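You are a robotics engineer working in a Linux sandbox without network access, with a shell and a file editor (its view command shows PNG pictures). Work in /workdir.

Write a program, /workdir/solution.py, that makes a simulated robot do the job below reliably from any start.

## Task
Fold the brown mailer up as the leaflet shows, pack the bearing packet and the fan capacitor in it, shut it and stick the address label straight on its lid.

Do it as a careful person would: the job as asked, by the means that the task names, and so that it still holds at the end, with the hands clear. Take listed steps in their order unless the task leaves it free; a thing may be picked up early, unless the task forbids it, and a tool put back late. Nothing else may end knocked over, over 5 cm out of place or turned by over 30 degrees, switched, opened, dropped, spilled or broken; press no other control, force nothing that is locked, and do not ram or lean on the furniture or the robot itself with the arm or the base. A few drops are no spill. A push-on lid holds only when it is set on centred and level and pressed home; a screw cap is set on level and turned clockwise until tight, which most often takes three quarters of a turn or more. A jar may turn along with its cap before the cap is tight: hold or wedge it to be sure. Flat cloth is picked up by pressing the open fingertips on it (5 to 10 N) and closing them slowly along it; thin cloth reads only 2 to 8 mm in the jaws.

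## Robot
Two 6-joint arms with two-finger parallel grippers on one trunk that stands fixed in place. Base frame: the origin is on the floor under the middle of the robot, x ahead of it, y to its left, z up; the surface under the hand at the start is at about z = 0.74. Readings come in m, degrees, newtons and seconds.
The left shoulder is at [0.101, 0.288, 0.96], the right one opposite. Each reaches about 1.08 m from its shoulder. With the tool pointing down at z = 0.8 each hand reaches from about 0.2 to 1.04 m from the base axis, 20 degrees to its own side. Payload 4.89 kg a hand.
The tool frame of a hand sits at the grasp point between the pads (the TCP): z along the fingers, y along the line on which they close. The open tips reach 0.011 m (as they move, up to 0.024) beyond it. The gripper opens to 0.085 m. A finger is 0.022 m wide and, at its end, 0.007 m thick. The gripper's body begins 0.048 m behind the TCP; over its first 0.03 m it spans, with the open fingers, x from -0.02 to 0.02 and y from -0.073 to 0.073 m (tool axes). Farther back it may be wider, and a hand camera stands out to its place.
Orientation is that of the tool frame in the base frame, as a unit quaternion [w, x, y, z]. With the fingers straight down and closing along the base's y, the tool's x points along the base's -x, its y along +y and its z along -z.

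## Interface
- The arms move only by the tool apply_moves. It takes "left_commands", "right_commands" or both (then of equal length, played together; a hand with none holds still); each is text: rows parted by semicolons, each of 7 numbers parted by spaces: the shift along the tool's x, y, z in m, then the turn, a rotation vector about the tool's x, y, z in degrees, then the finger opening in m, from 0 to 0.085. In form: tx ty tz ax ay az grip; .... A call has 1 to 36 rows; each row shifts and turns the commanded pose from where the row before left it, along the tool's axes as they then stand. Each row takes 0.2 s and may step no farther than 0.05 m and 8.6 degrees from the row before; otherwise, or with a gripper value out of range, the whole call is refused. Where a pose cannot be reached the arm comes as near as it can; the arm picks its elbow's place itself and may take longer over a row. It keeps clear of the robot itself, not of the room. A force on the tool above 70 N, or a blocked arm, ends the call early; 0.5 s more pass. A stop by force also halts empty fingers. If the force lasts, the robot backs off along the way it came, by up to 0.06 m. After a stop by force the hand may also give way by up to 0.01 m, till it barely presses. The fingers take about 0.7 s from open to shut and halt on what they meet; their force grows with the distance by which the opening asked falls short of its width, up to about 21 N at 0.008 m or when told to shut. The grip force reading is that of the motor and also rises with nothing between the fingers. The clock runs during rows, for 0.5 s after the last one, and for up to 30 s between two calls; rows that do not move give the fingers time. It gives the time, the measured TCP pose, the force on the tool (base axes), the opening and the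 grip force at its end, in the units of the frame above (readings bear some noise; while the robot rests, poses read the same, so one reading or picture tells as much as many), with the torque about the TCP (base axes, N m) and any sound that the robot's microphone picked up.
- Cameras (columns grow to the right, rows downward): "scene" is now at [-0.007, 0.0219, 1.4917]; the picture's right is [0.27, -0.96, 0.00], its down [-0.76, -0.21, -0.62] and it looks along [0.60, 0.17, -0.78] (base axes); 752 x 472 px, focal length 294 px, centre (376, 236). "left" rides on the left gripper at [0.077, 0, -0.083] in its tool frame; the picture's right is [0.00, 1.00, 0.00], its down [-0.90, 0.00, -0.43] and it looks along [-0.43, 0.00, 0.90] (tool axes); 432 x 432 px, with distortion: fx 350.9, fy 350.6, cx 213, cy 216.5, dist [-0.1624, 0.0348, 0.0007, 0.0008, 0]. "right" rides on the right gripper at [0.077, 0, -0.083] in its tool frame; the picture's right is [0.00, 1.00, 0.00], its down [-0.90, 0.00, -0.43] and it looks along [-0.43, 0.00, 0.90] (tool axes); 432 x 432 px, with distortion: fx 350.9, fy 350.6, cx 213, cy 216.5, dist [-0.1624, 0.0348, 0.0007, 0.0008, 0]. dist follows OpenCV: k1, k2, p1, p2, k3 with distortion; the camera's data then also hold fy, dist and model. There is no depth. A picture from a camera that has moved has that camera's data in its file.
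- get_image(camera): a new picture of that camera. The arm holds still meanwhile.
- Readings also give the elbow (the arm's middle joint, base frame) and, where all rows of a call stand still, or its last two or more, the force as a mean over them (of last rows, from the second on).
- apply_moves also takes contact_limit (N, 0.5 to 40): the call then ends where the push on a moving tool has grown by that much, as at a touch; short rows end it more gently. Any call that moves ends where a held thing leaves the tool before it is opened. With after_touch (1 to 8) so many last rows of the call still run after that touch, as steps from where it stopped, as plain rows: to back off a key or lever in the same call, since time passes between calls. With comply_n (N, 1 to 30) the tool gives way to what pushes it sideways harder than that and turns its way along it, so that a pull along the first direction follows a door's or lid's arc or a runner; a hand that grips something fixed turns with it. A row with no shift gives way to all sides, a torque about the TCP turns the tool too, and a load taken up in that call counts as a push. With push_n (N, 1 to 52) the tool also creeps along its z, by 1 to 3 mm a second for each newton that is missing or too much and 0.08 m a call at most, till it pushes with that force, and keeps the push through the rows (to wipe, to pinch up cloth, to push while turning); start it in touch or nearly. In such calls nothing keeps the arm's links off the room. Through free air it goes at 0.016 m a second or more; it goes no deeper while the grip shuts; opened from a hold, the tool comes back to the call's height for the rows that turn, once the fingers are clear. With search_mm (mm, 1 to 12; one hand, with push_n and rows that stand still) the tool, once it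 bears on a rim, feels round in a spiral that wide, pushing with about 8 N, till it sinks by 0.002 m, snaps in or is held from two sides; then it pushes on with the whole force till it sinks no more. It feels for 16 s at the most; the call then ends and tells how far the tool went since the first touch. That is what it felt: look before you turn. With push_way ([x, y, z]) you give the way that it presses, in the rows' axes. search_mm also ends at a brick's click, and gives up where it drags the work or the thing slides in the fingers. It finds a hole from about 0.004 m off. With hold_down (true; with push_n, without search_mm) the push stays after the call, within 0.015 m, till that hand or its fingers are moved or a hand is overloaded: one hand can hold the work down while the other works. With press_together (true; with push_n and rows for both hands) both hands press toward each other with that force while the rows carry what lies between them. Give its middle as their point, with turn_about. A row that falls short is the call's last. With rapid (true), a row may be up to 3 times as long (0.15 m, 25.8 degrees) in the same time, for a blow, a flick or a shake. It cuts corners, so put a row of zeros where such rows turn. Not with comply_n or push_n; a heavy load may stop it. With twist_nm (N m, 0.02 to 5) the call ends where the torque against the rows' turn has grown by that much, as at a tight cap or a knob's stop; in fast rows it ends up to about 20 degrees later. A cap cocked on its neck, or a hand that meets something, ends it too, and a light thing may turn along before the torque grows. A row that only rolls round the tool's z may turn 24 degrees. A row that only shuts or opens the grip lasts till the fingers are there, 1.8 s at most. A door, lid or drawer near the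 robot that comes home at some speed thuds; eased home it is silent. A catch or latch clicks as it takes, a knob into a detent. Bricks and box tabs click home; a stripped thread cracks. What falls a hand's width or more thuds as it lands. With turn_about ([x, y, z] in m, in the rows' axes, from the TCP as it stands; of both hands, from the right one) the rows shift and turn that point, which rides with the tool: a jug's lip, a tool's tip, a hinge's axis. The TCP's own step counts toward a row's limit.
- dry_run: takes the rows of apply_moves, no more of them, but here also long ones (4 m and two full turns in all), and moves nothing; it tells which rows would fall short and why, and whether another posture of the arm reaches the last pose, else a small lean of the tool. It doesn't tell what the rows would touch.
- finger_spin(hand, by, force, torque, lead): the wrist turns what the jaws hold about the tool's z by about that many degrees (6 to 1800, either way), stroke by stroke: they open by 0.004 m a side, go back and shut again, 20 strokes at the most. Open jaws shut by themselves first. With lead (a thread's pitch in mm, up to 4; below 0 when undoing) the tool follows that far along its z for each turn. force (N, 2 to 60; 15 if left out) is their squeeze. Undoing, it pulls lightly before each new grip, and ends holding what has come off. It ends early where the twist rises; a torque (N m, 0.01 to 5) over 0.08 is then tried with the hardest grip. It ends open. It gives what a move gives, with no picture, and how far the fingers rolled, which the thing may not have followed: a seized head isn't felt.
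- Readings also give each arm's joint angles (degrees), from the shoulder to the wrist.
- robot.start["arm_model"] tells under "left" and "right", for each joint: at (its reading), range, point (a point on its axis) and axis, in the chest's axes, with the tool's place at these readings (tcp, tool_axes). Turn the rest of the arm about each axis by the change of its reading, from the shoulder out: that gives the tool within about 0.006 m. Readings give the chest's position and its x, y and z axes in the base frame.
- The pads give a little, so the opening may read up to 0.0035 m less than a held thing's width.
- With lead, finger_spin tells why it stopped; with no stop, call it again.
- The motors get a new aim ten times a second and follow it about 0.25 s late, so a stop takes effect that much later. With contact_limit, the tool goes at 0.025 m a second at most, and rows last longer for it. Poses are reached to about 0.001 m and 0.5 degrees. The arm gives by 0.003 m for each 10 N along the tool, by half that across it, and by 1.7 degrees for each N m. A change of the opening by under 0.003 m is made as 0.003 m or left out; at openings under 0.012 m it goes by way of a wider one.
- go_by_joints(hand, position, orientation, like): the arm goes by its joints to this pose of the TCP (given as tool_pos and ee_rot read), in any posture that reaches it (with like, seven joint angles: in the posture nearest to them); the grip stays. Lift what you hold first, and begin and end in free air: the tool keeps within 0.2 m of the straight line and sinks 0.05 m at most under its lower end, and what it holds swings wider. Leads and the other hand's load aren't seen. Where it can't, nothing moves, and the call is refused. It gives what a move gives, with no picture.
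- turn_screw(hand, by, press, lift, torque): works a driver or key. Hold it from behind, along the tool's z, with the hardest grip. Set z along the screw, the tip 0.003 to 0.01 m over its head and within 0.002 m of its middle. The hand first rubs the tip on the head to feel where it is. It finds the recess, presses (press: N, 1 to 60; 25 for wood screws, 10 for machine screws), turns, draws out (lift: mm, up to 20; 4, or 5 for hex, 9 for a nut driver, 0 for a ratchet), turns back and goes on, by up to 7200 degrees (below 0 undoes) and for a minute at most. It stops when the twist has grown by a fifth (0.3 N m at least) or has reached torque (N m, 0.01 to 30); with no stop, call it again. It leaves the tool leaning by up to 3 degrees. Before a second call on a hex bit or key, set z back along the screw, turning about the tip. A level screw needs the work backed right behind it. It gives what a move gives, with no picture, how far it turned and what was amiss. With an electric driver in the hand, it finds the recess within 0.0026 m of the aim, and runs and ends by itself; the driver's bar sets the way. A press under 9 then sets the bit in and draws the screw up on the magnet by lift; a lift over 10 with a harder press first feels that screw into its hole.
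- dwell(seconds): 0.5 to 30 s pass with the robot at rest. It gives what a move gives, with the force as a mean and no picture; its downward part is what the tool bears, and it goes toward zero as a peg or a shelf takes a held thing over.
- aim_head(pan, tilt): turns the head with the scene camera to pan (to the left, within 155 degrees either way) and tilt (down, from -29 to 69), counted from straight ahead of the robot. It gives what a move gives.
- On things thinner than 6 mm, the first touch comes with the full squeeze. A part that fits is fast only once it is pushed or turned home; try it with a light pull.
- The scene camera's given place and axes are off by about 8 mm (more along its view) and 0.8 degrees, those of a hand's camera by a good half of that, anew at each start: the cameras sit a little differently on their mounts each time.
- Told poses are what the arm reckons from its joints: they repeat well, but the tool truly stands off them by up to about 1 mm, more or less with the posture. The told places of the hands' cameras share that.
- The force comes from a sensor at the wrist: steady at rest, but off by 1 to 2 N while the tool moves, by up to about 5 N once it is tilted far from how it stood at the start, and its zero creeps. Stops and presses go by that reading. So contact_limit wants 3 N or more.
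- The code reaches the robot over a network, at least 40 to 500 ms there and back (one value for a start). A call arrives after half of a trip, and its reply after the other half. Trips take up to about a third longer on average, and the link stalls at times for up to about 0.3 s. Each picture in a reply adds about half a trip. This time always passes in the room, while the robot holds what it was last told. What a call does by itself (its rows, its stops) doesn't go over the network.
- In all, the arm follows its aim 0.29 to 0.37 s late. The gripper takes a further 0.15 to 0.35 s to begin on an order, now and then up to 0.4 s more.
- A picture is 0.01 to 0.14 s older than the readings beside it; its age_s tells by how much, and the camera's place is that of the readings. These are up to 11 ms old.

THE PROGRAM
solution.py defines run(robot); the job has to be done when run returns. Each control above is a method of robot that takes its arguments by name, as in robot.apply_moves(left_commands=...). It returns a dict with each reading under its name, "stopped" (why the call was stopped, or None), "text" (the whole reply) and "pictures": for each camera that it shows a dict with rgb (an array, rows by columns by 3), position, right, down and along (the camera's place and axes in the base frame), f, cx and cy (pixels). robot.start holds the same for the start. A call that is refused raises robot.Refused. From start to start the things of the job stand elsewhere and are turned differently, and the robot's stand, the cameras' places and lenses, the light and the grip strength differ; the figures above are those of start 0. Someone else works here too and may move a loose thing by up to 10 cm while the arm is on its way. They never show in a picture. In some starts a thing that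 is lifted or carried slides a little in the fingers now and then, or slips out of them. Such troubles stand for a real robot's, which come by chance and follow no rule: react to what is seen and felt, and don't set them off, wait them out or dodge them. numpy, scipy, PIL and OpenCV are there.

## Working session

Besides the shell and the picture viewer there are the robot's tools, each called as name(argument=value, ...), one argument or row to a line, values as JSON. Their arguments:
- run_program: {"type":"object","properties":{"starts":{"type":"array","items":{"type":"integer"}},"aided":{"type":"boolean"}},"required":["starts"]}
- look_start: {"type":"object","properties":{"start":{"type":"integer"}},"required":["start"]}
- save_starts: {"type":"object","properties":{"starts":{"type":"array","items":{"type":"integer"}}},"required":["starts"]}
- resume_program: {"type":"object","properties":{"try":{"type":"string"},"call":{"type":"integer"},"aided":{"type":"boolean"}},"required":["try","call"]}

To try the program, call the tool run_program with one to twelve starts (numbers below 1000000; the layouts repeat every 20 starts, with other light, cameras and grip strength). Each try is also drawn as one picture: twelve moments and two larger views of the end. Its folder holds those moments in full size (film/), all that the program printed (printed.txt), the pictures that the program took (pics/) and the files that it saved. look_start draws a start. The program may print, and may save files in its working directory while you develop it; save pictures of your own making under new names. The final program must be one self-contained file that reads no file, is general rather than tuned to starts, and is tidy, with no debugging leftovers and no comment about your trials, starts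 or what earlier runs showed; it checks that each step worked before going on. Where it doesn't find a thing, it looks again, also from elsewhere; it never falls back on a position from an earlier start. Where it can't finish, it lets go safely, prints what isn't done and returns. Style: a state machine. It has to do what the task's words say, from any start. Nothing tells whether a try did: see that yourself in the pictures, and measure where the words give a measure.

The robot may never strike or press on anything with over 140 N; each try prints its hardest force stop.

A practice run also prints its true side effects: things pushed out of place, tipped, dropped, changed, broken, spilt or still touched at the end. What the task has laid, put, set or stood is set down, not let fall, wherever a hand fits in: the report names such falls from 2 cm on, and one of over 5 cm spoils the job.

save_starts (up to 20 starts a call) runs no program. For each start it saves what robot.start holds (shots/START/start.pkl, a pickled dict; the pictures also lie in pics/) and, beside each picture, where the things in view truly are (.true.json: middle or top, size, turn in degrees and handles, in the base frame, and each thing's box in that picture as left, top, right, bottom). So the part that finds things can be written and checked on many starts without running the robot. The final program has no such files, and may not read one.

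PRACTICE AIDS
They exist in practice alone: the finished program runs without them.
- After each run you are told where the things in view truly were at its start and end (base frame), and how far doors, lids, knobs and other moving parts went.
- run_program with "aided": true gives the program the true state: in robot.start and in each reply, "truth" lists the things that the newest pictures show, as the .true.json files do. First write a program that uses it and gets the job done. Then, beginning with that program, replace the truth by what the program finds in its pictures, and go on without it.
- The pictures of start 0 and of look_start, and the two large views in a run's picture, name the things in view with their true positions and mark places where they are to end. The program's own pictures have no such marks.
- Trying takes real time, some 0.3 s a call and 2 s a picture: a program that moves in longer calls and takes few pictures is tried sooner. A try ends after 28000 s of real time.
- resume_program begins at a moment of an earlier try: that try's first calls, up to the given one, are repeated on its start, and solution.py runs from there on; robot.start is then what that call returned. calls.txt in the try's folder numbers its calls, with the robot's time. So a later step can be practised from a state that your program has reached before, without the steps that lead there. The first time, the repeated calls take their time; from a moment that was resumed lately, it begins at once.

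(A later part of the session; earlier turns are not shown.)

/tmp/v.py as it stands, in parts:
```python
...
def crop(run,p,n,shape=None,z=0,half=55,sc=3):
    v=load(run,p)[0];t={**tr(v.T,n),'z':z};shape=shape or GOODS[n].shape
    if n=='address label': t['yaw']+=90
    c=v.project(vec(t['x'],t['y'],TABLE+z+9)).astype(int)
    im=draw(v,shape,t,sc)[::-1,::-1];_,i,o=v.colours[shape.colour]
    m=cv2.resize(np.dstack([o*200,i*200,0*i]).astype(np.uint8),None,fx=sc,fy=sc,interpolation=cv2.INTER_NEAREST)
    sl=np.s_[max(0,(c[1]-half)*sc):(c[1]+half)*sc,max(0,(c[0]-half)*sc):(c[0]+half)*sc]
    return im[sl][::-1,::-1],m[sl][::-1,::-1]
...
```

View /workdir/runs/120_start190/film.png

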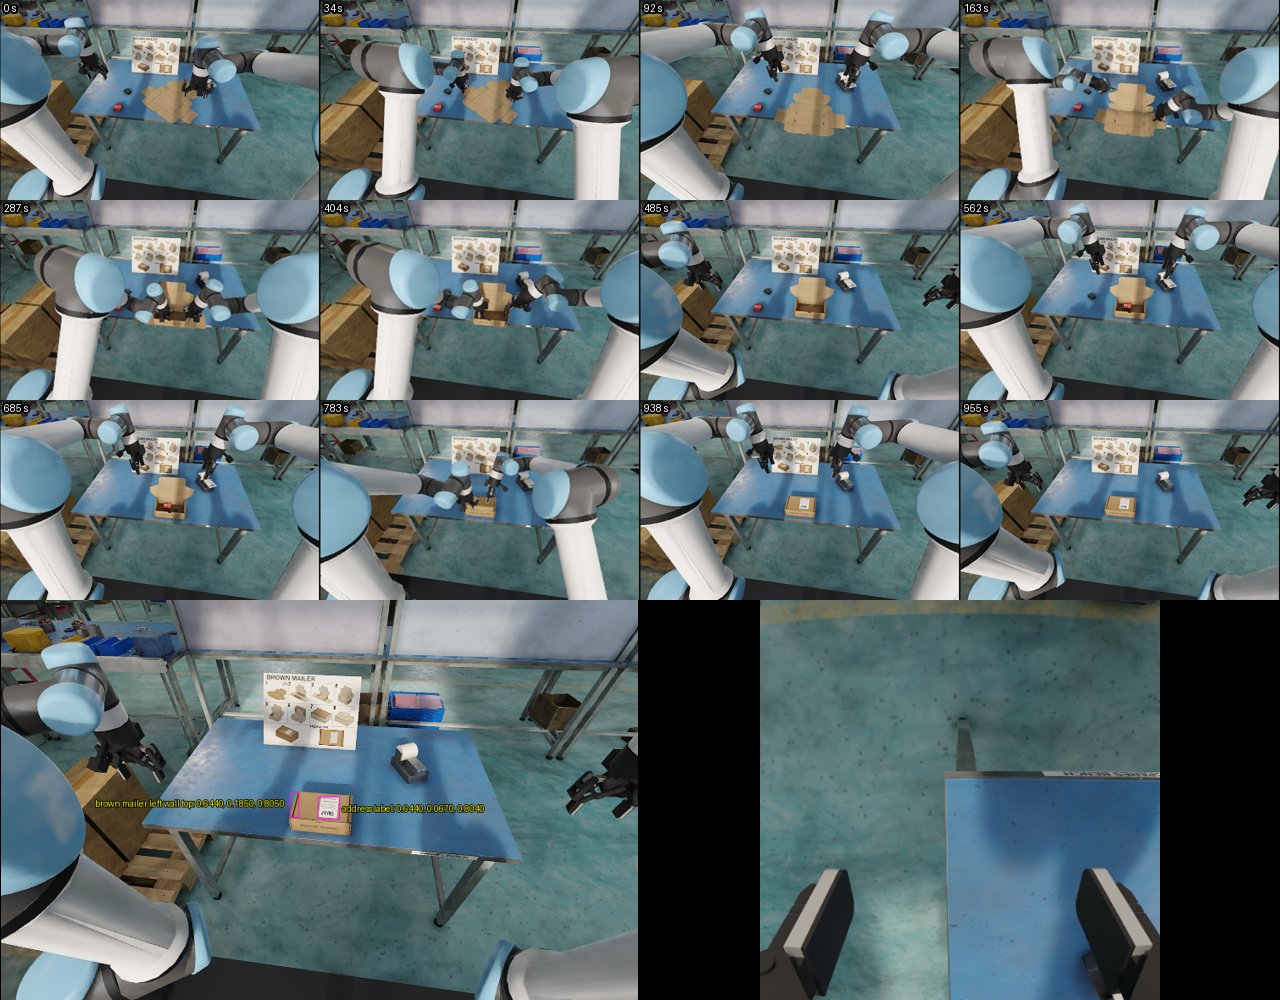

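```bash
cd /workdir && grep -n -i "leaflet\|LABEL_PLACE\|LABEL_AT\|LABEL_SPOT" solution.py; sed -n 1500,1580p solution.py; sed -n 1638,1884p solution.py
```

```text
835:LABEL_HEIGHT, LABEL_PLACE = 70.0, -21.0
1804:            frame, pinch = self.frame, vec(-15, LABEL_PLACE, 130)
1806:                          -side: gaze(frame, vec(15, LABEL_PLACE, 110), 280, side * yaw, tilt)})
1832:            return tip(frame, vec(u, LABEL_PLACE - shift[1], z), self.pinching(side, turn), grip, rows=rows)
1835:            return tip(frame, vec(25, LABEL_PLACE, z + tip_radius(pressing, UP)), pressing)
1838:        arms.travel({-side: [tip(frame, vec(50, LABEL_PLACE - side * 30, 170), pressing), on_lid(BOX_TOP + 8)]})
1856:            state = {**self.frame.state(0, LABEL_PLACE), "z": BOX_TOP - 1}
            self.astray = None
            return "pack"
        self.goods[name], flat = found
        u, v, _ = frame.place_of(self.goods[name])
        side, berth = LEFT if v > 0 else RIGHT, vec(*GOODS[name].berth, CARD)
        if not flat:
            self.draw(vec(u, v), vec(u, v + side * (50 if abs(v) > HALF_WIDTH else -50)))
        elif abs(v) > HALF_WIDTH:
            self.stand_aside([side])
            self.carry_box([-side], frame.state(0, v - side * 220))
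        elif abs(v) > 26 or u < berth[0] - 45:
            self.draw(vec(u, v), vec(min(berth[0], 0), 0))
        else:
            self.packed.discard(name)
            self.pick(LEFT, name)
            self.set_down(LEFT, name, frame, berth, GOODS[name].shove)
        return "retrieve" if self.astray else "pack"

    def find_at_box(self, name):
        """The patch of a good that lies in or beside the box, seen at last from straight above."""
        self.stand_aside([RIGHT])
        across = 70 * self.nearest_hand(self.goods[name])
        for _ in range(2):
            self.go_over({LEFT: gaze(self.frame, vec(30, across, 20), 335, 0, 10)})
            found = patch(GOODS[name].shape, *self.look("left"), self.frame)
            across = self.frame.place_of(found[0])[1] if found else -across
        return found

    def draw(self, start, goal):
        """Presses the fingertips on what lies at a place and draws it along. What stands on edge topples."""
        arms, frame = self.arms, self.frame
        axes = lean(np.clip(-start[0] / 4, -8, 8), 0, -90)
        self.go_over({LEFT: tip(frame, vec(*start, BOX_TOP + 30), axes)}, slack=6)
        if arms.touch(LEFT, tip(frame, vec(*start, 12), axes)):
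            arms.bear_down(LEFT, 5, [Pose(arms.point(LEFT) + frame.axes @ (*goal - start, 0))])
        arms.rise([LEFT], 90)

    def is_in_box(self, state):
        return np.all(np.abs(self.frame.place_of(state)[:2]) < (HALF_DEPTH - 8, HALF_WIDTH - 16))

    def look_into_box(self):
        """Notes the goods that lie in the box. It looks from more sides while one that was put in is missing."""
        self.stand_aside([RIGHT])
        for yaw, tilt in ((0, 5), (-90, 15), (45, 12)):
            self.go_over({LEFT: gaze(self.frame, 10 * UP, 330, yaw, tilt)})
            views = self.look("left")
            for name in GOODS.keys() - self.packed:
                shape, turns = GOODS[name].shape, np.arange(0, GOODS[name].period, 10)
                state = search(shape, views, {**self.frame.state(), "z": CARD}, grid(76, 76, 4), turns, 4)
                state = fit(shape, views, state, PLACE_SPREAD)
                if self.is_in_box(state) and agreement(shape, views, state, 2.5) > 0.35:
                    self.packed.add(name)
                    self.goods[name] = state
            if not any(self.is_in_box(self.goods[name]) for name in GOODS.keys() - self.packed):
                return

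    def look_closely(self, side, name):
        """Brings a good's place on the table up to date with a hand's camera."""
        shape, state = GOODS[name].shape, self.goods[name]
        tilt = np.interp(self.stretch(state), (640, 900), (5, 45))
        self.go_over({side: gaze(Frame(state["x"], state["y"]), 10 * UP, 300, 0, tilt)})
        views = self.look(HAND[side])
        state = search(shape, views, state, grid(40, 40, 4), np.arange(0, GOODS[name].period, 10), 4)
        state = fit(shape, views, state, PLACE_SPREAD)
        if agreement(shape, views, state, 2.5) < 0.4:
            raise Trouble(f"the {name} is not where it was")
        self.goods[name] = state

    def grip_frame(self, side, name):
        """Axes under a good whose v lies along its length, turned as suits the hand and leaves the fingers room."""
        state, period = self.goods[name], GOODS[name].period
        easy = 0 if self.is_in_box(state) else -side * 20
        turn = wrap(state["yaw"] + 90 - easy, period)
        turns = [turn] if self.is_in_box(state) else [turn, wrap(turn + period, 180)]
        return max((Frame(state["x"], state["y"], easy + turn) for turn in turns),
                   key=lambda frame: self.spare_opening(name, frame))

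    def spare_opening(self, name, frame):
        """How much wider than a good's length the fingers are to open, so as to keep clear of the other good."""
        reach = GOODS[name].length / 2 + PAD
        fingers = frame.point([(u * PAD_HALF_WIDTH, side * reach, 0) for u in (-1, 0, 1) for side in SIDES])
        self.carry(side, name, way + [goal])

    def set_down(self, side, name, frame, place, shove=0.0):
        """Lowers a good onto a place till it touches, slides it on along u by `shove` and lets it go."""
        arms = self.arms
        self.carry(side, name, [self.gripping(name, frame, place + 28 * UP, rows=5)])
        touched = arms.touch(side, self.gripping(name, frame, place - 4 * UP))
        height = arms.point(side)[2] - self.gripping(name, frame, place).point[2]
        if touched and height > (23 if self.packed else 12):
            raise Trouble(f"the {name} came down on something")
        if self.holds(side, name):
            self.astray = None
        arms.move({side: [Pose(arms.point(side) + frame.axes @ (shove, 0, 0.7)),
                          Pose(grip=GOODS[name].length + 9.0, rows=4)]}, step=3)
        self.goods[name] = frame.state(place[0] + shove, place[1], 90)
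        arms.rise([side], 110)

    def put_on_table(self, side, name, frame):
        self.carry_over(side, name, frame, np.zeros(3))
        self.set_down(side, name, frame, np.zeros(3))

    def stow(self, side, name):
        berth = vec(*GOODS[name].berth, CARD)
        self.carry_over(side, name, self.frame, berth)
        self.confirm_mailer()
        self.carry(side, name, [self.gripping(name, self.frame, vec(*berth[:2], BOX_TOP + 10))])
        self.set_down(side, name, self.frame, berth, GOODS[name].shove)

    # ------------------------------------------------------------ states: shutting

    @property
    def slope(self):
        """The angle between the lid and the box's opening."""
        return 180 - self.angle("back") - self.angle("lid")

    def fold_wings(self):
        """Pinches both wings, folds them in and lowers the lid till the side walls trap them."""
        arms, start = self.arms, self.slope

        def on_wing(side, slope, angle, grip, out=80, rows=1):
            place = lid_point(slope, out, side * (WING_HINGE + 30 * cos(angle)), 30 * sin(angle))
            axes = lean_out(side, slope - 90, 0, angle - 90)
            return tip(self.frame, place, axes, max(grip, CARD), rows=rows)._replace(grip=grip)

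        wings = {side: self.angle(("wing", side)) + 3 for side in SIDES}
        self.go_over({side: on_wing(side, start, wings[side], 30, 150) for side in SIDES}, slack=6)
        arms.travel({side: [on_wing(side, start, wings[side], 30)] for side in SIDES}, step=15)
        arms.move({side: [on_wing(side, start, wings[side], 0, rows=6)] for side in SIDES})
        if not all(1.5 < arms.width(side) < 5 for side in SIDES):
            raise Trouble("the wings are not in the fingers")
        arms.move({side: [on_wing(side, max(start, 75), angle, 0) for angle in np.linspace(wings[side], 95, 19)]
                   for side in SIDES})
        slopes = np.linspace(max(start, 75), 33, 13)
        arms.move({side: [on_wing(side, slope, 95 if slope > 45 else 91, 0) for slope in slopes] for side in SIDES})
        arms.wait(6)
        arms.move({side: [on_wing(side, 33, 91, 14, out, 4) for out in (80, 135, 160)] for side in SIDES})
        arms.travel({side: [tip(self.frame, vec(-80, side * 170, 200), lean_out(side, -25, 15))] for side in SIDES})
        return self.check_fold({"lid": 37, ("wing", LEFT): 87, ("wing", RIGHT): 87})

    def shut_lid(self):
        """Bends the tuck flap, guides it in behind the front wall and presses the lid home."""
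        if self.slope > 28:
            self.bend_tuck(LEFT)
            self.guide_tuck(RIGHT)
        else:
            self.go_over({RIGHT: self.on_lid(RIGHT, 40)})
        self.press_lid(RIGHT)
        return self.check_fold({"lid": 180 - self.angle("back"), "tuck": 90})

    def on_lid(self, side, slope, gap=0.0):
        axes, normal = lean_out(side, 25, 15, -90), vec(sin(slope), 0, cos(slope))
        return tip(self.frame, lid_point(slope, 80, side * 40, -CARD / 2 - gap - tip_radius(axes, normal)), axes)

    def bend_tuck(self, side):
        """Pushes the tuck flap's edge toward the lid's hinge, with the other hand behind the box."""
        arms, frame = self.arms, self.frame
        backing = lean_out(-side, 25, 45)
        behind = vec(HALF_DEPTH + CARD / 2 + tip_radius(backing, ALONG), 0, 56)
        start, bent = self.slope, self.angle("tuck")

        def on_edge(slope, bend, gap=0.0):
            edge = lid_point(slope, LID + TUCK * cos(bend), below=TUCK * sin(bend))
            tilt = np.interp(bend, (0, 6, 22, 48, 75, 108), (0, 0, 8, 22, 36, 50))
            return tip(frame, edge, lean(slope + 7 - tilt), 40, at=(-PAD_HALF_WIDTH - gap, 0, -16))

        self.go_over({side: tip(frame, vec(-110, side * 60, 260), lean(10), 40),
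                      -side: tip(frame, vec(60, -side * 170, 200), lean_out(-side, 10, 30))})
        arms.travel({side: [on_edge(start, bent, 40), on_edge(start, bent, 10)._replace(rows=3)],
                     -side: [tip(frame, vec(110, -side * 100, 130), backing), tip(frame, behind + 15 * ALONG, backing),
                             tip(frame, behind, backing, rows=4)]})
        free = arms.force(side)
        chord = frame.axes @ vec(-cos(start), 0, sin(start))
        for gap in np.arange(7.5, -12, -1.5):
            arms.move({side: [on_edge(start, bent, gap)]})
            if (arms.force(side) - free) @ chord > (5 if bent < 20 else 2):
                break
        else:
            raise Trouble("the tuck flap's edge is not to be felt")
        slopes = 48, 42, 37, 39, 41, 42, 42, 42, 41, 40, 39
        bends = 3, 4, 6, 22, 35, 48, 60, 75, 90, 100, 108
        arms.move({side: [on_edge(slope, bend, gap * max(0, 1 - bend / 90) - 0.5)
                          for slope, bend in zip(slopes, bends) if bend > bent]}, step=5)
        arms.wait(3)

    def guide_tuck(self, side):
        """Lowers the lid while the other hand's finger, on the front wall, serves as a shoehorn."""
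        arms, frame = self.arms, self.frame

        def shoehorn(tilt, u=-55.0, z=61.0, rows=1):
            return tip(frame, vec(u, 0, z), lean(tilt), 40, at=(-PAD_HALF_WIDTH, 0, 0), rows=rows)

        arms.move({-side: [shoehorn(-2, z=70, rows=4), shoehorn(-2, rows=4)]})
        arms.travel({side: [tip(frame, vec(110, side * 40, 130), lean_out(side, 25, 35, -20)),
                            self.on_lid(side, 50, 25), self.on_lid(side, 45)]})
        for slope, tilt in ((35, -4), (28, -8), (20, -12), (12, -12)):
            arms.move({side: [self.on_lid(side, slope)], -side: [shoehorn(tilt)]}, step=4)
            if np.linalg.norm(arms.force(side)) > 25:
                raise Trouble("the tuck flap jams")
        arms.move({-side: [shoehorn(-12, -68, 72, 4), tip(frame, vec(-110, -side * 60, 140), lean(-10), 40)]})

    def press_lid(self, side):
        """Presses the lid down till it stops, and feels whether that is level with the walls."""
        arms = self.arms
        arms.move({side: [self.on_lid(side, slope) for slope in (12, 6, 2)]}, step=3)
        arms.touch(side, self.on_lid(side, -8), 6)
        self.pressed_home = arms.point(side)[2] < self.on_lid(side, -1).point[2]
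        arms.wait(5)
        arms.move({side: [self.on_lid(side, 8), self.on_lid(side, 30)]}, step=5)

    # ------------------------------------------------------------ states: labelling

    @staticmethod
    def pinching(side, turn, dip=30):
        """The axes of a hand with one finger above the label's end and one below, turned in the pads' plane."""
        return rotation(vec(sin(dip), 0, cos(dip)) * turn) @ lean_out(side, dip - 90, 0, -90)

    def peel_label(self):
        """Peels the label off its feeder by its free end, from straight ahead if the arm has room for that."""
        self.find_label()
        arms, frame, side = self.arms, Frame.of(self.label), self.nearest_hand(self.label)

        def at(u, z, grip, rows=1):
            place = vec(u + 0.2 * (dip - 30) - 0.03 * turn, 0, z)
            return tip(frame, place, self.pinching(side, side * turn, dip), grip, rows=rows)

        self.stand_aside([side])
        for turn, dip in PINCHES:
            if arms.can_follow(side, [at(-95, 200, 34), at(-95, 130, 34), at(-66, 73, 34), at(-29, 75, 34)]):
                break
        else:
            raise Trouble("the label is out of reach")
        self.go_over({side: at(-90, 130, 34)}, slack=6)
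        views = self.look(HAND[side])
        state = fit(LABEL, views, search(LABEL, views, self.label, grid(40, 40, 4), (0,), 4), PLACE_SPREAD)
        if agreement(LABEL, views, state, 2.5) < 0.4 or np.abs(frame.place_of(state)).max() > 9:
            raise Trouble("the label has been moved")
        arms.travel({side: [at(-62, 75, 34, 3), at(-29, 75, 34, 8)]})
        arms.move({side: [at(-29, 75, grip, 2) for grip in (28, 22, 16, 10, 0, 0, 0)]})
        self.label_grip = side, side * turn
        arms.kept_shut.add(side)
        arms.move({side: [at(-29, 84, 0, 5), at(-35, 112, 0, 10), at(-60, 160, 0, 8)]})
        return "lay_label"

    def look_at_held_label(self, side, turn):
        """Holds the label over the lid. Tells the hand's turn that sets it straight, and its shift in the fingers."""
        for yaw, tilt in ((90, 12), (120, 30), (90, 45)):
            frame, pinch = self.frame, vec(-15, LABEL_PLACE, 130)
            self.go_over({side: tip(frame, pinch, self.pinching(side, turn)),
                          -side: gaze(frame, vec(15, LABEL_PLACE, 110), 280, side * yaw, tilt)})
            views = self.look(HAND[-side])
            hanging = {**frame.state(*pinch[:2]), "z": pinch[2], "pitch": LABEL_DROOP}
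            state = search(HELD_LABEL, views, hanging, grid(20, 20, 4), (0,), 4)
            state = fit(HELD_LABEL, views, state, {"x": 10, "y": 10, "pitch": 5, "label": 10}, (20, 12, 8, 5, 4, 3))
            if agreement(HELD_LABEL, views, state, 2.5) > 0.45:
                self.find_mailer(views)
                u, v, _ = frame.place_of(state) - pinch * (1, 1, 0)
                return turn - state["label"], rotation(-UP * state["label"]) @ vec(u / cos(LABEL_DROOP), v, 0)
        self.release_label()
        raise Trouble("the label is not in the fingers")

    def release_label(self):
        self.label_grip = None
        self.arms.kept_shut.clear()

    def lay_label(self):
        """Sets the label's far end on the lid, pins it with the other hand and draws the fingers off it."""
        side = self.label_grip[0]
        turn, shift = self.look_at_held_label(*self.label_grip)
        arms, frame = self.arms, self.frame
        pressing, free = lean_out(-side, 15, 15, -90), LABEL_FREE - 1 + shift[0]

        def at(z, grip=0.0, back=0.0, rows=3):
            z += 0.1 * abs(turn)
            u = 45 - np.sqrt(free ** 2 - min(z - BOX_TOP, 0.75 * free) ** 2) - back
            return tip(frame, vec(u, LABEL_PLACE - shift[1], z), self.pinching(side, turn), grip, rows=rows)

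        def on_lid(z):
            return tip(frame, vec(25, LABEL_PLACE, z + tip_radius(pressing, UP)), pressing)

        arms.travel({side: [at(z) for z in (130, 120, 110, 100, 90, 78)]})
        arms.travel({-side: [tip(frame, vec(50, LABEL_PLACE - side * 30, 170), pressing), on_lid(BOX_TOP + 8)]})
        arms.touch(-side, on_lid(BOX_TOP - 8))
        arms.bear_down(-side, 7)
        # The label's end goes down with the lower finger as that opens, and must not be driven into the lid.
        arms.move({side: [at(81, back=-1)]})
        self.release_label()
        self.labelled = True
        arms.move({side: [at(81, 13, -1, 5)]})
        arms.move({side: [at(81, 13, 16, 8), at(81, 13, 32, 5), at(100, 13, 70, 6)]})
        arms.rise([-side], 30)
        self.stand_aside([side])
        return "press_label"

    def find_stuck_label(self):
        """The label's place on the lid."""
        for tilt in (38, 48):
            views = self.view_mailer(tilt)
            self.find_mailer(views)
            state = {**self.frame.state(0, LABEL_PLACE), "z": BOX_TOP - 1}
            state = search(STUCK_LABEL, views[1:], state, grid(40, 40, 4), np.arange(-30, 31, 5), 4)
            state = fit(STUCK_LABEL, views[1:], state, PLACE_SPREAD)
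            if max(agreement(STUCK_LABEL, [view], state, 2.5) for view in views[1:]) > 0.55:
                return state
        self.labelled = False
        raise Trouble("the label is not on the lid")

    def press_label(self):
        """Dabs the label on all over, and checks how it lies."""
        arms, frame = self.arms, Frame.of(self.find_stuck_label())

        def over(u, z, grip, rows=1):
            return tip(frame, vec(u, 0, BOX_TOP + z), lean(), grip, rows=rows)

        self.stand_aside([RIGHT])
        self.go_over({LEFT: over(36, 25, 10)})
        for grip, u in itertools.product((10, 42), (36, 18, 0, -18, -36)):
            arms.travel({LEFT: [over(u, 6, grip, 4)]})
            arms.touch(LEFT, over(u, -9, grip))
            arms.rise([LEFT], 10)
        skew = self.frame.place_of(self.find_stuck_label())[2]
        if abs(skew) > 5:
            print(f"The label is stuck on, but {abs(skew):.0f} degrees off straight.")
        return "done" if self.check_fold({"lid": 90}) == "press_label" else "inspect"


def run(robot):
    Job(robot).run()
```

```bash
cd /workdir && for s in 180 188 189 190; do echo "== $s"; ls runs/120_start$s/pics | grep -v json | tr '\n' ' '; echo; done; sed -n 255,345p runs/120_start190/calls.txt | tr '\n' '|'
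```

```text
== 180
000_left.png 000_right.png 000_scene.png 002_scene.png 004_left.png 005_right.png 008_left.png 009_right.png 011_left.png 012_right.png 015_scene.png 016_left.png 017_right.png 019_right.png 022_scene.png 023_left.png 024_right.png 026_scene.png 027_left.png 028_right.png 052_scene.png 053_left.png 054_right.png 088_scene.png 089_left.png 090_right.png 108_scene.png 109_left.png 110_right.png 134_scene.png 135_left.png 136_right.png 159_scene.png 160_left.png 161_right.png 188_scene.png 189_left.png 190_right.png 214_scene.png 215_left.png 216_right.png 218_scene.png 219_left.png 220_right.png 227_scene.png 228_left.png 229_right.png 231_scene.png 234_left.png 235_scene.png 237_left.png 239_left.png 250_scene.png 251_left.png 252_right.png 260_left.png 262_scene.png 264_left.png 266_left.png 278_scene.png 279_left.png 280_right.png 283_left.png 285_left.png 288_left.png 290_scene.png 292_left.png 294_left.png 304_scene.png 305_left.png 306_right.png 314_left.png 316_scene.png 317_left.png 318_right.png 320_scene.png 321_left.png 322_right.png 329_scene.png 330_left.png 331_right.png 341_scene.png 342_left.png 343_right.png 367_scene.png 368_left.png 369_right.png 371_right.png 375_right.png 380_left.png 392_scene.png 393_left.png 394_right.png 429_scene.png 430_left.png 431_right.png 433_scene.png 434_left.png 435_right.png 
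== 188
000_left.png 000_right.png 000_scene.png 002_scene.png 004_left.png 006_right.png 008_left.png 010_right.png 013_left.png 014_right.png 017_scene.png 018_left.png 019_right.png 022_right.png 025_scene.png 026_left.png 027_right.png 030_left.png 032_left.png 049_scene.png 050_left.png 051_right.png 054_left.png 056_left.png 075_scene.png 076_left.png 077_right.png 079_scene.png 080_left.png 081_right.png 083_left.png 086_left.png 101_scene.png 102_left.png 103_right.png 105_scene.png 106_left.png 107_right.png 129_scene.png 130_left.png 131_right.png 159_scene.png 160_left.png 161_right.png 177_scene.png 178_left.png 179_right.png 201_scene.png 202_left.png 203_right.png 225_scene.png 226_left.png 227_right.png 252_scene.png 253_left.png 254_right.png 280_scene.png 281_left.png 282_right.png 284_scene.png 285_left.png 286_right.png 293_scene.png 294_left.png 295_right.png 297_scene.png 299_left.png 301_left.png 311_scene.png 312_left.png 313_right.png 321_left.png 323_scene.png 325_left.png 327_left.png 337_scene.png 338_left.png 339_right.png 347_left.png 349_scene.png 350_left.png 351_right.png 353_scene.png 354_left.png 355_right.png 362_scene.png 363_left.png 364_right.png 374_scene.png 375_left.png 376_right.png 400_scene.png 401_left.png 402_right.png 404_right.png 408_right.png 413_left.png 425_scene.png 426_left.png 427_right.png 462_scene.png 463_left.png 464_right.png 466_scene.png 467_left.png 468_right.png 
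== 189
000_left.png 000_right.png 000_scene.png 002_scene.png 004_left.png 005_right.png 008_left.png 009_right.png 011_left.png 012_right.png 015_scene.png 016_left.png 017_right.png 019_right.png 022_scene.png 023_left.png 024_right.png 027_left.png 029_left.png 046_scene.png 047_left.png 048_right.png 051_scene.png 052_left.png 053_right.png 071_scene.png 072_left.png 073_right.png 075_scene.png 076_left.png 077_right.png 100_scene.png 101_left.png 102_right.png 132_scene.png 133_left.png 134_right.png 151_scene.png 152_left.png 153_right.png 176_scene.png 177_left.png 178_right.png 200_scene.png 201_left.png 202_right.png 228_scene.png 229_left.png 230_right.png 254_scene.png 255_left.png 256_right.png 258_scene.png 259_left.png 260_right.png 267_scene.png 268_left.png 269_right.png 271_scene.png 273_left.png 275_left.png 290_scene.png 291_left.png 292_right.png 295_left.png 297_left.png 300_left.png 302_scene.png 304_left.png 306_left.png 316_scene.png 317_left.png 318_right.png 326_left.png 328_scene.png 330_left.png 332_left.png 342_scene.png 343_left.png 344_right.png 352_left.png 354_scene.png 355_left.png 356_right.png 358_scene.png 359_left.png 360_right.png 367_scene.png 368_left.png 369_right.png 379_scene.png 380_left.png 381_right.png 404_scene.png 405_left.png 406_right.png 408_right.png 412_right.png 417_left.png 429_scene.png 430_left.png 431_right.png 466_scene.png 467_left.png 468_right.png 470_scene.png 471_left.png 472_right.png 
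== 190
000_left.png 000_right.png 000_scene.png 002_scene.png 004_left.png 005_right.png 008_left.png 009_right.png 011_left.png 012_right.png 015_scene.png 016_left.png 017_right.png 019_right.png 022_scene.png 023_left.png 024_right.png 027_scene.png 028_left.png 029_right.png 047_scene.png 048_left.png 049_right.png 051_scene.png 052_left.png 053_right.png 077_scene.png 078_left.png 079_right.png 111_scene.png 112_left.png 113_right.png 131_scene.png 132_left.png 133_right.png 156_scene.png 157_left.png 158_right.png 181_scene.png 182_left.png 183_right.png 210_scene.png 211_left.png 212_right.png 240_scene.png 241_left.png 242_right.png 244_scene.png 245_left.png 246_right.png 253_scene.png 254_left.png 255_right.png 257_scene.png 259_left.png 261_left.png 271_scene.png 272_left.png 273_right.png 281_left.png 283_scene.png 285_left.png 287_left.png 299_scene.png 300_left.png 301_right.png 304_left.png 306_left.png 309_left.png 311_scene.png 313_left.png 315_left.png 333_scene.png 334_left.png 335_right.png 338_left.png 340_left.png 343_left.png 345_scene.png 347_left.png 349_left.png 357_scene.png 358_left.png 359_right.png 367_left.png 369_scene.png 370_left.png 371_right.png 373_scene.png 374_left.png 375_right.png 382_scene.png 383_left.png 384_right.png 394_scene.png 395_left.png 396_right.png 420_scene.png 421_left.png 422_right.png 424_right.png 428_right.png 433_left.png 445_scene.png 446_left.png 447_right.png 482_scene.png 483_left.png 484_right.png 486_scene.png 487_left.png 488_right.png 
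255 549.7 s apply_moves|256 552.3 s apply_moves|257 553.7 s apply_moves|258 557.5 s apply_moves|259 561.5 s apply_moves|260 561.6 s get_image|261 561.8 s get_image|262 562.1 s get_image|263 566.3 s apply_moves|264 570.5 s apply_moves|265 570.7 s get_image|266 573.0 s apply_moves|267 573.2 s get_image|268 574.9 s apply_moves|269 576.7 s apply_moves|270 576.8 s get_image|271 580.9 s apply_moves|272 581.0 s get_image|273 584.3 s apply_moves|274 584.4 s get_image|275 588.0 s apply_moves|276 588.1 s get_image|277 589.4 s apply_moves|278 591.6 s apply_moves|279 594.5 s apply_moves|280 596.1 s apply_moves|281 597.5 s apply_moves|282 599.1 s apply_moves|283 601.3 s apply_moves|284 603.4 s apply_moves|285 605.2 s apply_moves|286 607.0 s apply_moves|287 608.4 s apply_moves|288 612.6 s apply_moves|289 614.2 s apply_moves|290 615.6 s apply_moves|291 617.2 s apply_moves|292 621.2 s apply_moves|293 621.3 s get_image|294 621.5 s get_image|295 621.7 s get_image|296 626.0 s apply_moves|297 630.2 s apply_moves|298 630.4 s get_image|299 632.5 s apply_moves|300 632.6 s get_image|301 634.3 s apply_moves|302 636.7 s apply_moves|303 636.8 s get_image|304 640.9 s apply_moves|305 641.0 s get_image|306 644.2 s apply_moves|307 644.3 s get_image|308 647.3 s apply_moves|309 647.4 s get_image|310 648.7 s apply_moves|311 650.9 s apply_moves|312 654.1 s apply_moves|313 655.7 s apply_moves|314 657.1 s apply_moves|315 659.5 s apply_moves|316 660.7 s apply_moves|317 660.8 s get_image|318 661.0 s get_image|319 661.2 s get_image|320 662.5 s apply_moves|321 664.3 s apply_moves|322 671.2 s apply_moves|323 674.4 s apply_moves|324 676.0 s apply_moves|325 677.7 s apply_moves|326 680.1 s apply_moves|327 680.2 s get_image|328 684.6 s apply_moves|329 684.8 s get_image|330 685.0 s get_image|331 685.2 s get_image|332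 690.0 s apply_moves|333 690.1 s get_image|334 690.3 s get_image|335 690.5 s get_image|336 694.4 s apply_moves|337 696.8 s apply_moves|338 702.0 s apply_moves|339 704.2 s apply_moves|340 705.8 s apply_moves|341 710.4 s apply_moves|342 710.5 s get_image|343 710.8 s get_image|344 711.0 s get_image|345 713.3 s apply_moves|
```

```bash
cd /workdir && python3 - <<'E'
from PIL import Image, ImageDraw
rows = {
 180: ["264_left","266_left","283_left","285_left","292_left"],
 188: ["030_left","032_left","054_left","056_left","083_left"],
 189: ["273_left","275_left","295_left","297_left","304_left"],
 190: ["285_left","287_left","313_left","315_left","347_left"],
}
S=300
im=Image.new("RGB",(S*6,S*4))
for r,(s,names) in enumerate(rows.items()):
    for c,n in enumerate(names):
        p=Image.open(f"runs/120_start{s}/pics/{n}.png").convert("RGB").resize((S,S))
        ImageDraw.Draw(p).text((3,3),f"{s} {n}",fill=(255,255,0))
        im.paste(p,(c*S,r*S))
p=Image.open("runs/120_start190/film/11_955s.png").convert("RGB"); print(p.size)
w,h=p.size
im.paste(p.crop((int(w*.40),int(h*.16),int(w*.58),int(h*.40))).resize((S,S),Image.LANCZOS),(5*S,0))
im.paste(p.crop((int(w*.42),int(h*.42),int(w*.60),int(h*.66))).resize((S,S),Image.LANCZOS),(5*S,S))
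im.save("dev/v2.png")
E
grep -rn "stopped\|stop" runs/120_start181/calls.txt runs/120_start192/calls.txt runs/119_start186/calls.txt | head -5
sed -n 1436,1498p solution.py
```

```text
(640, 400)

    def move_box(self):
        """Moves the open box: first back from the edge, and once packed to its station."""
        if len(self.packed) < len(GOODS):
            self.carry_box(SIDES, self.table.state(BOX_DEPTH, self.table.place_of(self.mailer)[1]))
        else:
            self.carry_box(SIDES, plan_station(self.site, self.label, self.nearest_hand(self.label)))
            self.stationed = True
        return "inspect"

    def carry_box(self, sides, goal):
        """Carries the open box by its side walls."""
        arms = self.arms

        def on_wall(state, side, z, grip, rows=1):
            return tip(Frame.of(state), vec(-5, side * 95.3, z), lean(), grip, rows=rows)

        self.go_over({side: on_wall(self.mailer, side, 90, 34) for side in sides}, slack=6)
        self.confirm_mailer()
        self.descend({side: on_wall(self.mailer, side, 36, 34) for side in sides})
        arms.move({side: [on_wall(self.mailer, side, 36, 9, 5)._replace(grip=0.0)] for side in sides})
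        if not all(6 < arms.width(side) < 13 for side in sides):
            raise Trouble("the side walls are not in the fingers")
        way = np.linspace(self.table.place_of(self.mailer), self.table.place_of(goal), 10)
        states = [(self.table.state(*place), 39) for place in way] + [(goal, 36)]
        arms.move({side: [on_wall(state, side, z, 9, 2)._replace(grip=0.0) for state, z in states] for side in sides})
        arms.move({side: [Pose(grip=34.0, rows=4)] for side in sides})
        self.mailer.update(goal)
        arms.rise(sides, 80)

    def pack(self):
        """Looks what lies in the box already, and puts the next good in."""
        if self.astray:
            return "retrieve"
        if self.visits["pack"] > 1:
            self.look_into_box()
        if len(self.packed) == len(GOODS):
            return "inspect"
        name = next(name for name in GOODS if name not in self.packed)
        self.astray, self.chances = name, 7
        self.stand_aside()
        self.find_good(name)
        if self.is_in_box(self.goods[name]):
            self.packed.add(name)
            return "pack"
        side = self.nearest_hand(self.goods[name])
        self.look_closely(side, name)
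        self.pick(side, name)
        try:
            self.stow(side, name)
        except Trouble:
            if self.holds(side, name):
                self.put_on_table(side, name, self.grip_frame(side, name))
            raise
        return "pack"

    def retrieve(self):
        """Sees to a good that has slipped out at the box, till the fingers fit round it and can set it down."""
        name, frame = self.astray, self.frame
        self.chances -= 1
        found = self.find_at_box(name)
        if not found or self.chances < 0:
            if found:
```

View /workdir/dev/v2.png

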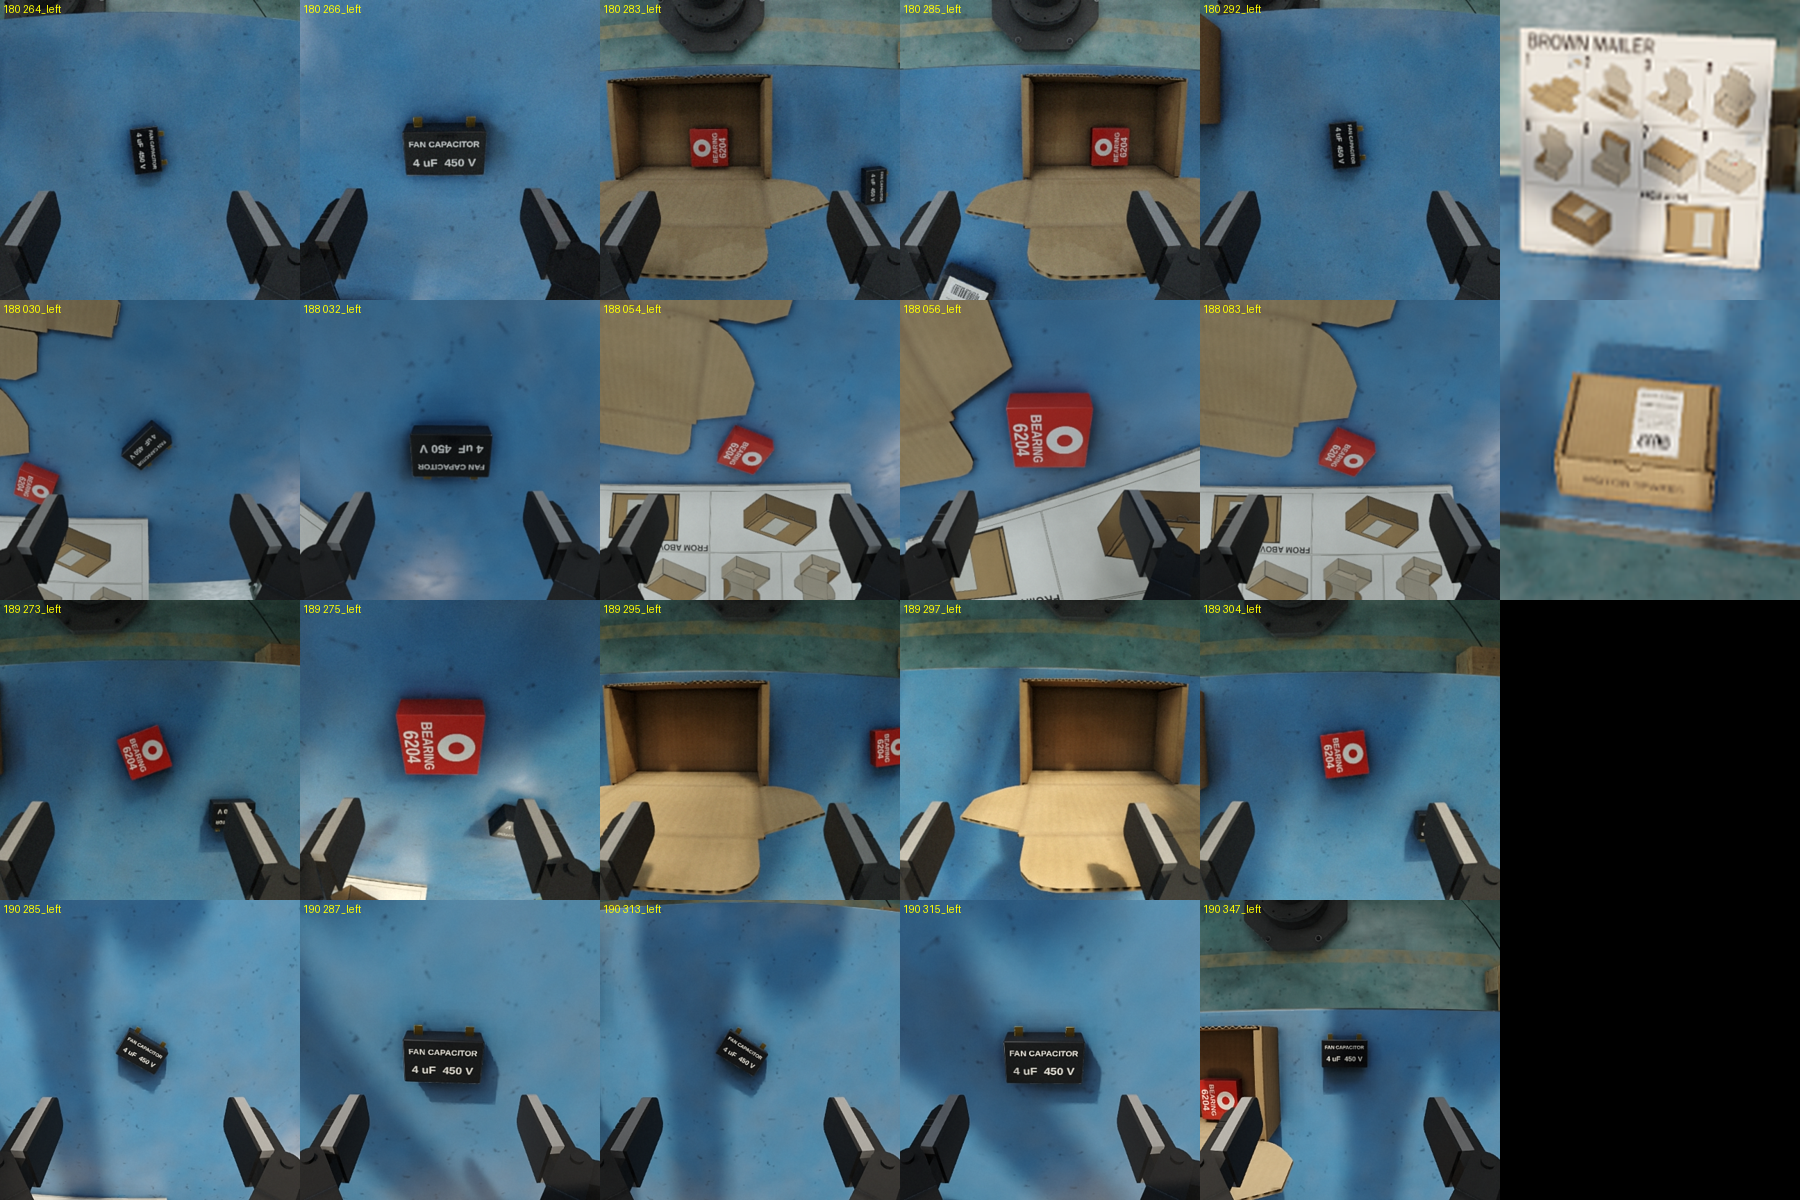

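```bash
cd /workdir && cat dev/mk && ls dev/*.py | head -60 && cat dev/hook.py 2>/dev/null | head -80
```

```text
#!/bin/bash
# mk [clean|resume-state-file [experiment.py]]: builds solution.py
cd /workdir; cat dev/src/*.py > solution.py
if [ "$1" != clean ]; then cat dev/hook.py >> solution.py; [ -n "$1" ] && echo "_RESUME='$(realpath $1)'" >> solution.py; [ -n "$2" ] && cat $2 >> solution.py; fi
python3 -m pyflakes solution.py 2>/dev/null | head; python3 -c "exec(open('/workdir/solution.py').read())"
dev/cf.py
dev/clean_095.py
dev/clean_108.py
dev/clean_116.py
dev/clean_119.py
dev/drop.py
dev/earclear.py
dev/est.py
dev/geo.py
dev/hook.py
dev/label035.py
dev/label036.py
dev/lib.py
dev/lib2.py
dev/m.py
dev/o.py
dev/off.py
dev/ov.py
dev/probe.py
dev/reach.py
dev/sheet.py
dev/shut033.py
dev/site179.py
dev/steps.py
dev/t1.py
dev/t_vis.py
dev/tl.py
dev/tp.py
dev/tq.py
dev/ts.py
dev/tuck032.py
dev/tv.py
dev/x.py
dev/x0.py
dev/x151.py


# ================================================================ DEV HOOK
import pickle, sys, os, traceback
_SH={'front wall':'F','back wall':'B','lid':'lid','tuck flap':'tuck','left outer wall':'Lo','left wall top':'Lt','left inner wall':'Li','right outer wall':'Ro','right wall top':'Rt','right inner wall':'Ri','left front ear':'eLF','right front ear':'eRF','left back ear':'eLB','right back ear':'eRB','left lid wing':'wL','right lid wing':'wR'}
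_KEY={'F':'front','B':'back','lid':'lid','tuck':'tuck'}
for _s,_n in((1,'L'),(-1,'R')): _KEY.update({_n+'o':('outer',_s),_n+'t':('top',_s),_n+'i':('inner',_s),'e'+_n+'F':('front ear',_s),'e'+_n+'B':('back ear',_s),'w'+_n:('wing',_s)})
class _D: n=0;job=None;T={};last={};pics=0
def _log(*a):
    with open('log.txt','a') as f: print(*a,file=f)
def _f(v,n=0): return ','.join(f'{x:.{n}f}' for x in v)
def _truth(name):
    t=_D.T.get(name)
    return None if t is None else dict(x=1000*t['centre'][0],y=1000*t['centre'][1],z=1000*t['centre'][2]-740,yaw=t['yaw'],tilt=t.get('tilt',0))
def _tang(): return {_SH[k[13:]]:t['now'] for k,t in _D.T.items() if k[13:] in _SH and 'now' in t}
_call0=Arms.call
def _call(self,control,**a):
    r=_call0(self,control,**a);_D.n+=1
    for t in r.get('truth') or []: _D.T[t['name']]=t
    st=[f for f in traceback.extract_stack()[:-1] if f.name not in('call','move','travel','wait','look','rise','bear_down','go_over','touch','descend','carry','confirm_mailer','<listcomp>','_call')]
    o=f"#{_D.n} [{self.reading['clock']:.0f}] {st[-1].name}:{st[-1].lineno}"
    if control=='dry_run': _log(o,'dry',r['text'][:80]);return r
    if control=='get_image':
        c=a['camera'];p=r['pictures'][c];_D.pics+=1
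        pickle.dump((c,p,dict(_D.T),_D.job.mounts[c].copy(),st[-1].name),open(f'p{_D.n:04d}.pkl','wb'));cv2.imwrite(f'p{_D.n:04d}.png',p['rgb'][:,:,::-1])
        _log(o,'pic',c);return r
    fr=Frame.of(_D.job.mailer) if _D.job.mailer else BASE
    for s in SIDES:
        F=self.force(s)@fr.axes
        if HAND[s]+'_commands' in a or np.linalg.norm(F)>5:
            P=self.pose(s);o+=f" {HAND[s][0]}:{_f(fr.local(P.point+P.axes[:,2]*finger_length(max(P.grip,0))),1)} F={_f(F)}"+(f" w={P.grip:.1f}" if P.grip>0.3 else '')
    if r['stopped']: o+=' STOP '+r['stopped'][:70]
    if r.get('heard'): o+=' HEARD '+r['heard']
    if 'out of reach' in r['text'] or 'short' in r['text']: o+=' SHORT '+' '.join(l for l in r['text'].split('\n') if 'out of reach' in l or 'short' in l)[:160]
    ch=[]
    for k,v in _tang().items():
        if abs(v-_D.last.get(k,0))>1.5: ch.append(f'{k}={v:.0f}');_D.last[k]=v
    for n in('brown mailer','bearing packet','fan capacitor','label feeder','address label'):
        t=_truth(n)
        if t:
            v=vec(t['x'],t['y'],t['z'],t['yaw'],t['tilt'])
            if n not in _D.last or np.abs(v-_D.last[n]).max()>1.5: ch.append(f"{n.split()[-1]}@{_f(v)}");_D.last[n]=v
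    _log(o+(' | '+' '.join(ch) if ch else ''))
    with open('texts.txt','a') as f: print(o,'\n',r['text'],file=f)
    return r
Arms.call=_call
_init0=Job.__init__
def _init(self,robot):
    _init0(self,robot);_D.job=self
    for t in robot.start.get('truth') or []: _D.T[t['name']]=t
Job.__init__=_init

def _err(st):
    t=_truth('brown mailer');A=_tang()
    if t is None or not st: return ''
    return 'err '+_f((st['x']-t['x'],st['y']-t['y'],wrap(st['yaw']-t['yaw']-90)),1)+' '+' '.join(f"{k}={st.get(_KEY[k],0):.0f}/{A[k]:.0f}" for k in _KEY if k in A and abs(st.get(_KEY[k],0)-A[k])>2.5)
_fm0=Job.find_mailer
def _fm(self,views):
    try: _fm0(self,views)
    finally: _log(f'   SEEN agree={agreement(MAILER,views,self.mailer):.2f} depth={self.depth:.1f} y={self.mailer["y"]:.0f} yaw={self.mailer["yaw"]:.1f}',_err(self.mailer) or ' '.join(f"{k}={self.mailer[v]:.0f}" for k,v in _KEY.items() if v in self.mailer))
Job.find_mailer=_fm
def _seen(fn,get):
    f0=getattr(Job,fn)
    def f(self,*a,**k):
        try: return f0(self,*a,**k)
        finally:
            n,st,off=get(self,*a);t=_truth(n)
            if st: _log(f'   SEEN {fn} {n}',_f((st['x'],st['y'],st['yaw']),1),'err '+_f((st['x']-t['x'],st['y']-t['y'],wrap(st['yaw']-t['yaw']-off,90)),1) if t and fn!='pick' else '')
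    setattr(Job,fn,f)
_seen('find_label',lambda j:('address label',j.label,90))
_seen('look_closely',lambda j,s,n:(n,j.goods.get(n),0))
_seen('pick',lambda j,s,n:(n,j.goods.get(n),0))
_h0=Job.look_at_held_label
def _h(self,s,t):
    r=_h0(self,s,t);_log('   SEEN held label',r);return r
Job.look_at_held_label=_h
_k0=Job.find_stuck_label
def _k(self):
    r=_k0(self);t=_truth('address label');m=_truth('brown mailer')
    _log('   SEEN stuck label',_f(self.frame.place_of(r),1),'true '+_f(Frame(m['x'],m['y'],m['yaw']+90).place_of({**t,'yaw':t['yaw']+90}),1) if t else '');return r
```

```bash
cd /workdir && diff -r dev/src dev/src_119 && dev/mk && wc -l solution.py
```

```text
1992 solution.py
```

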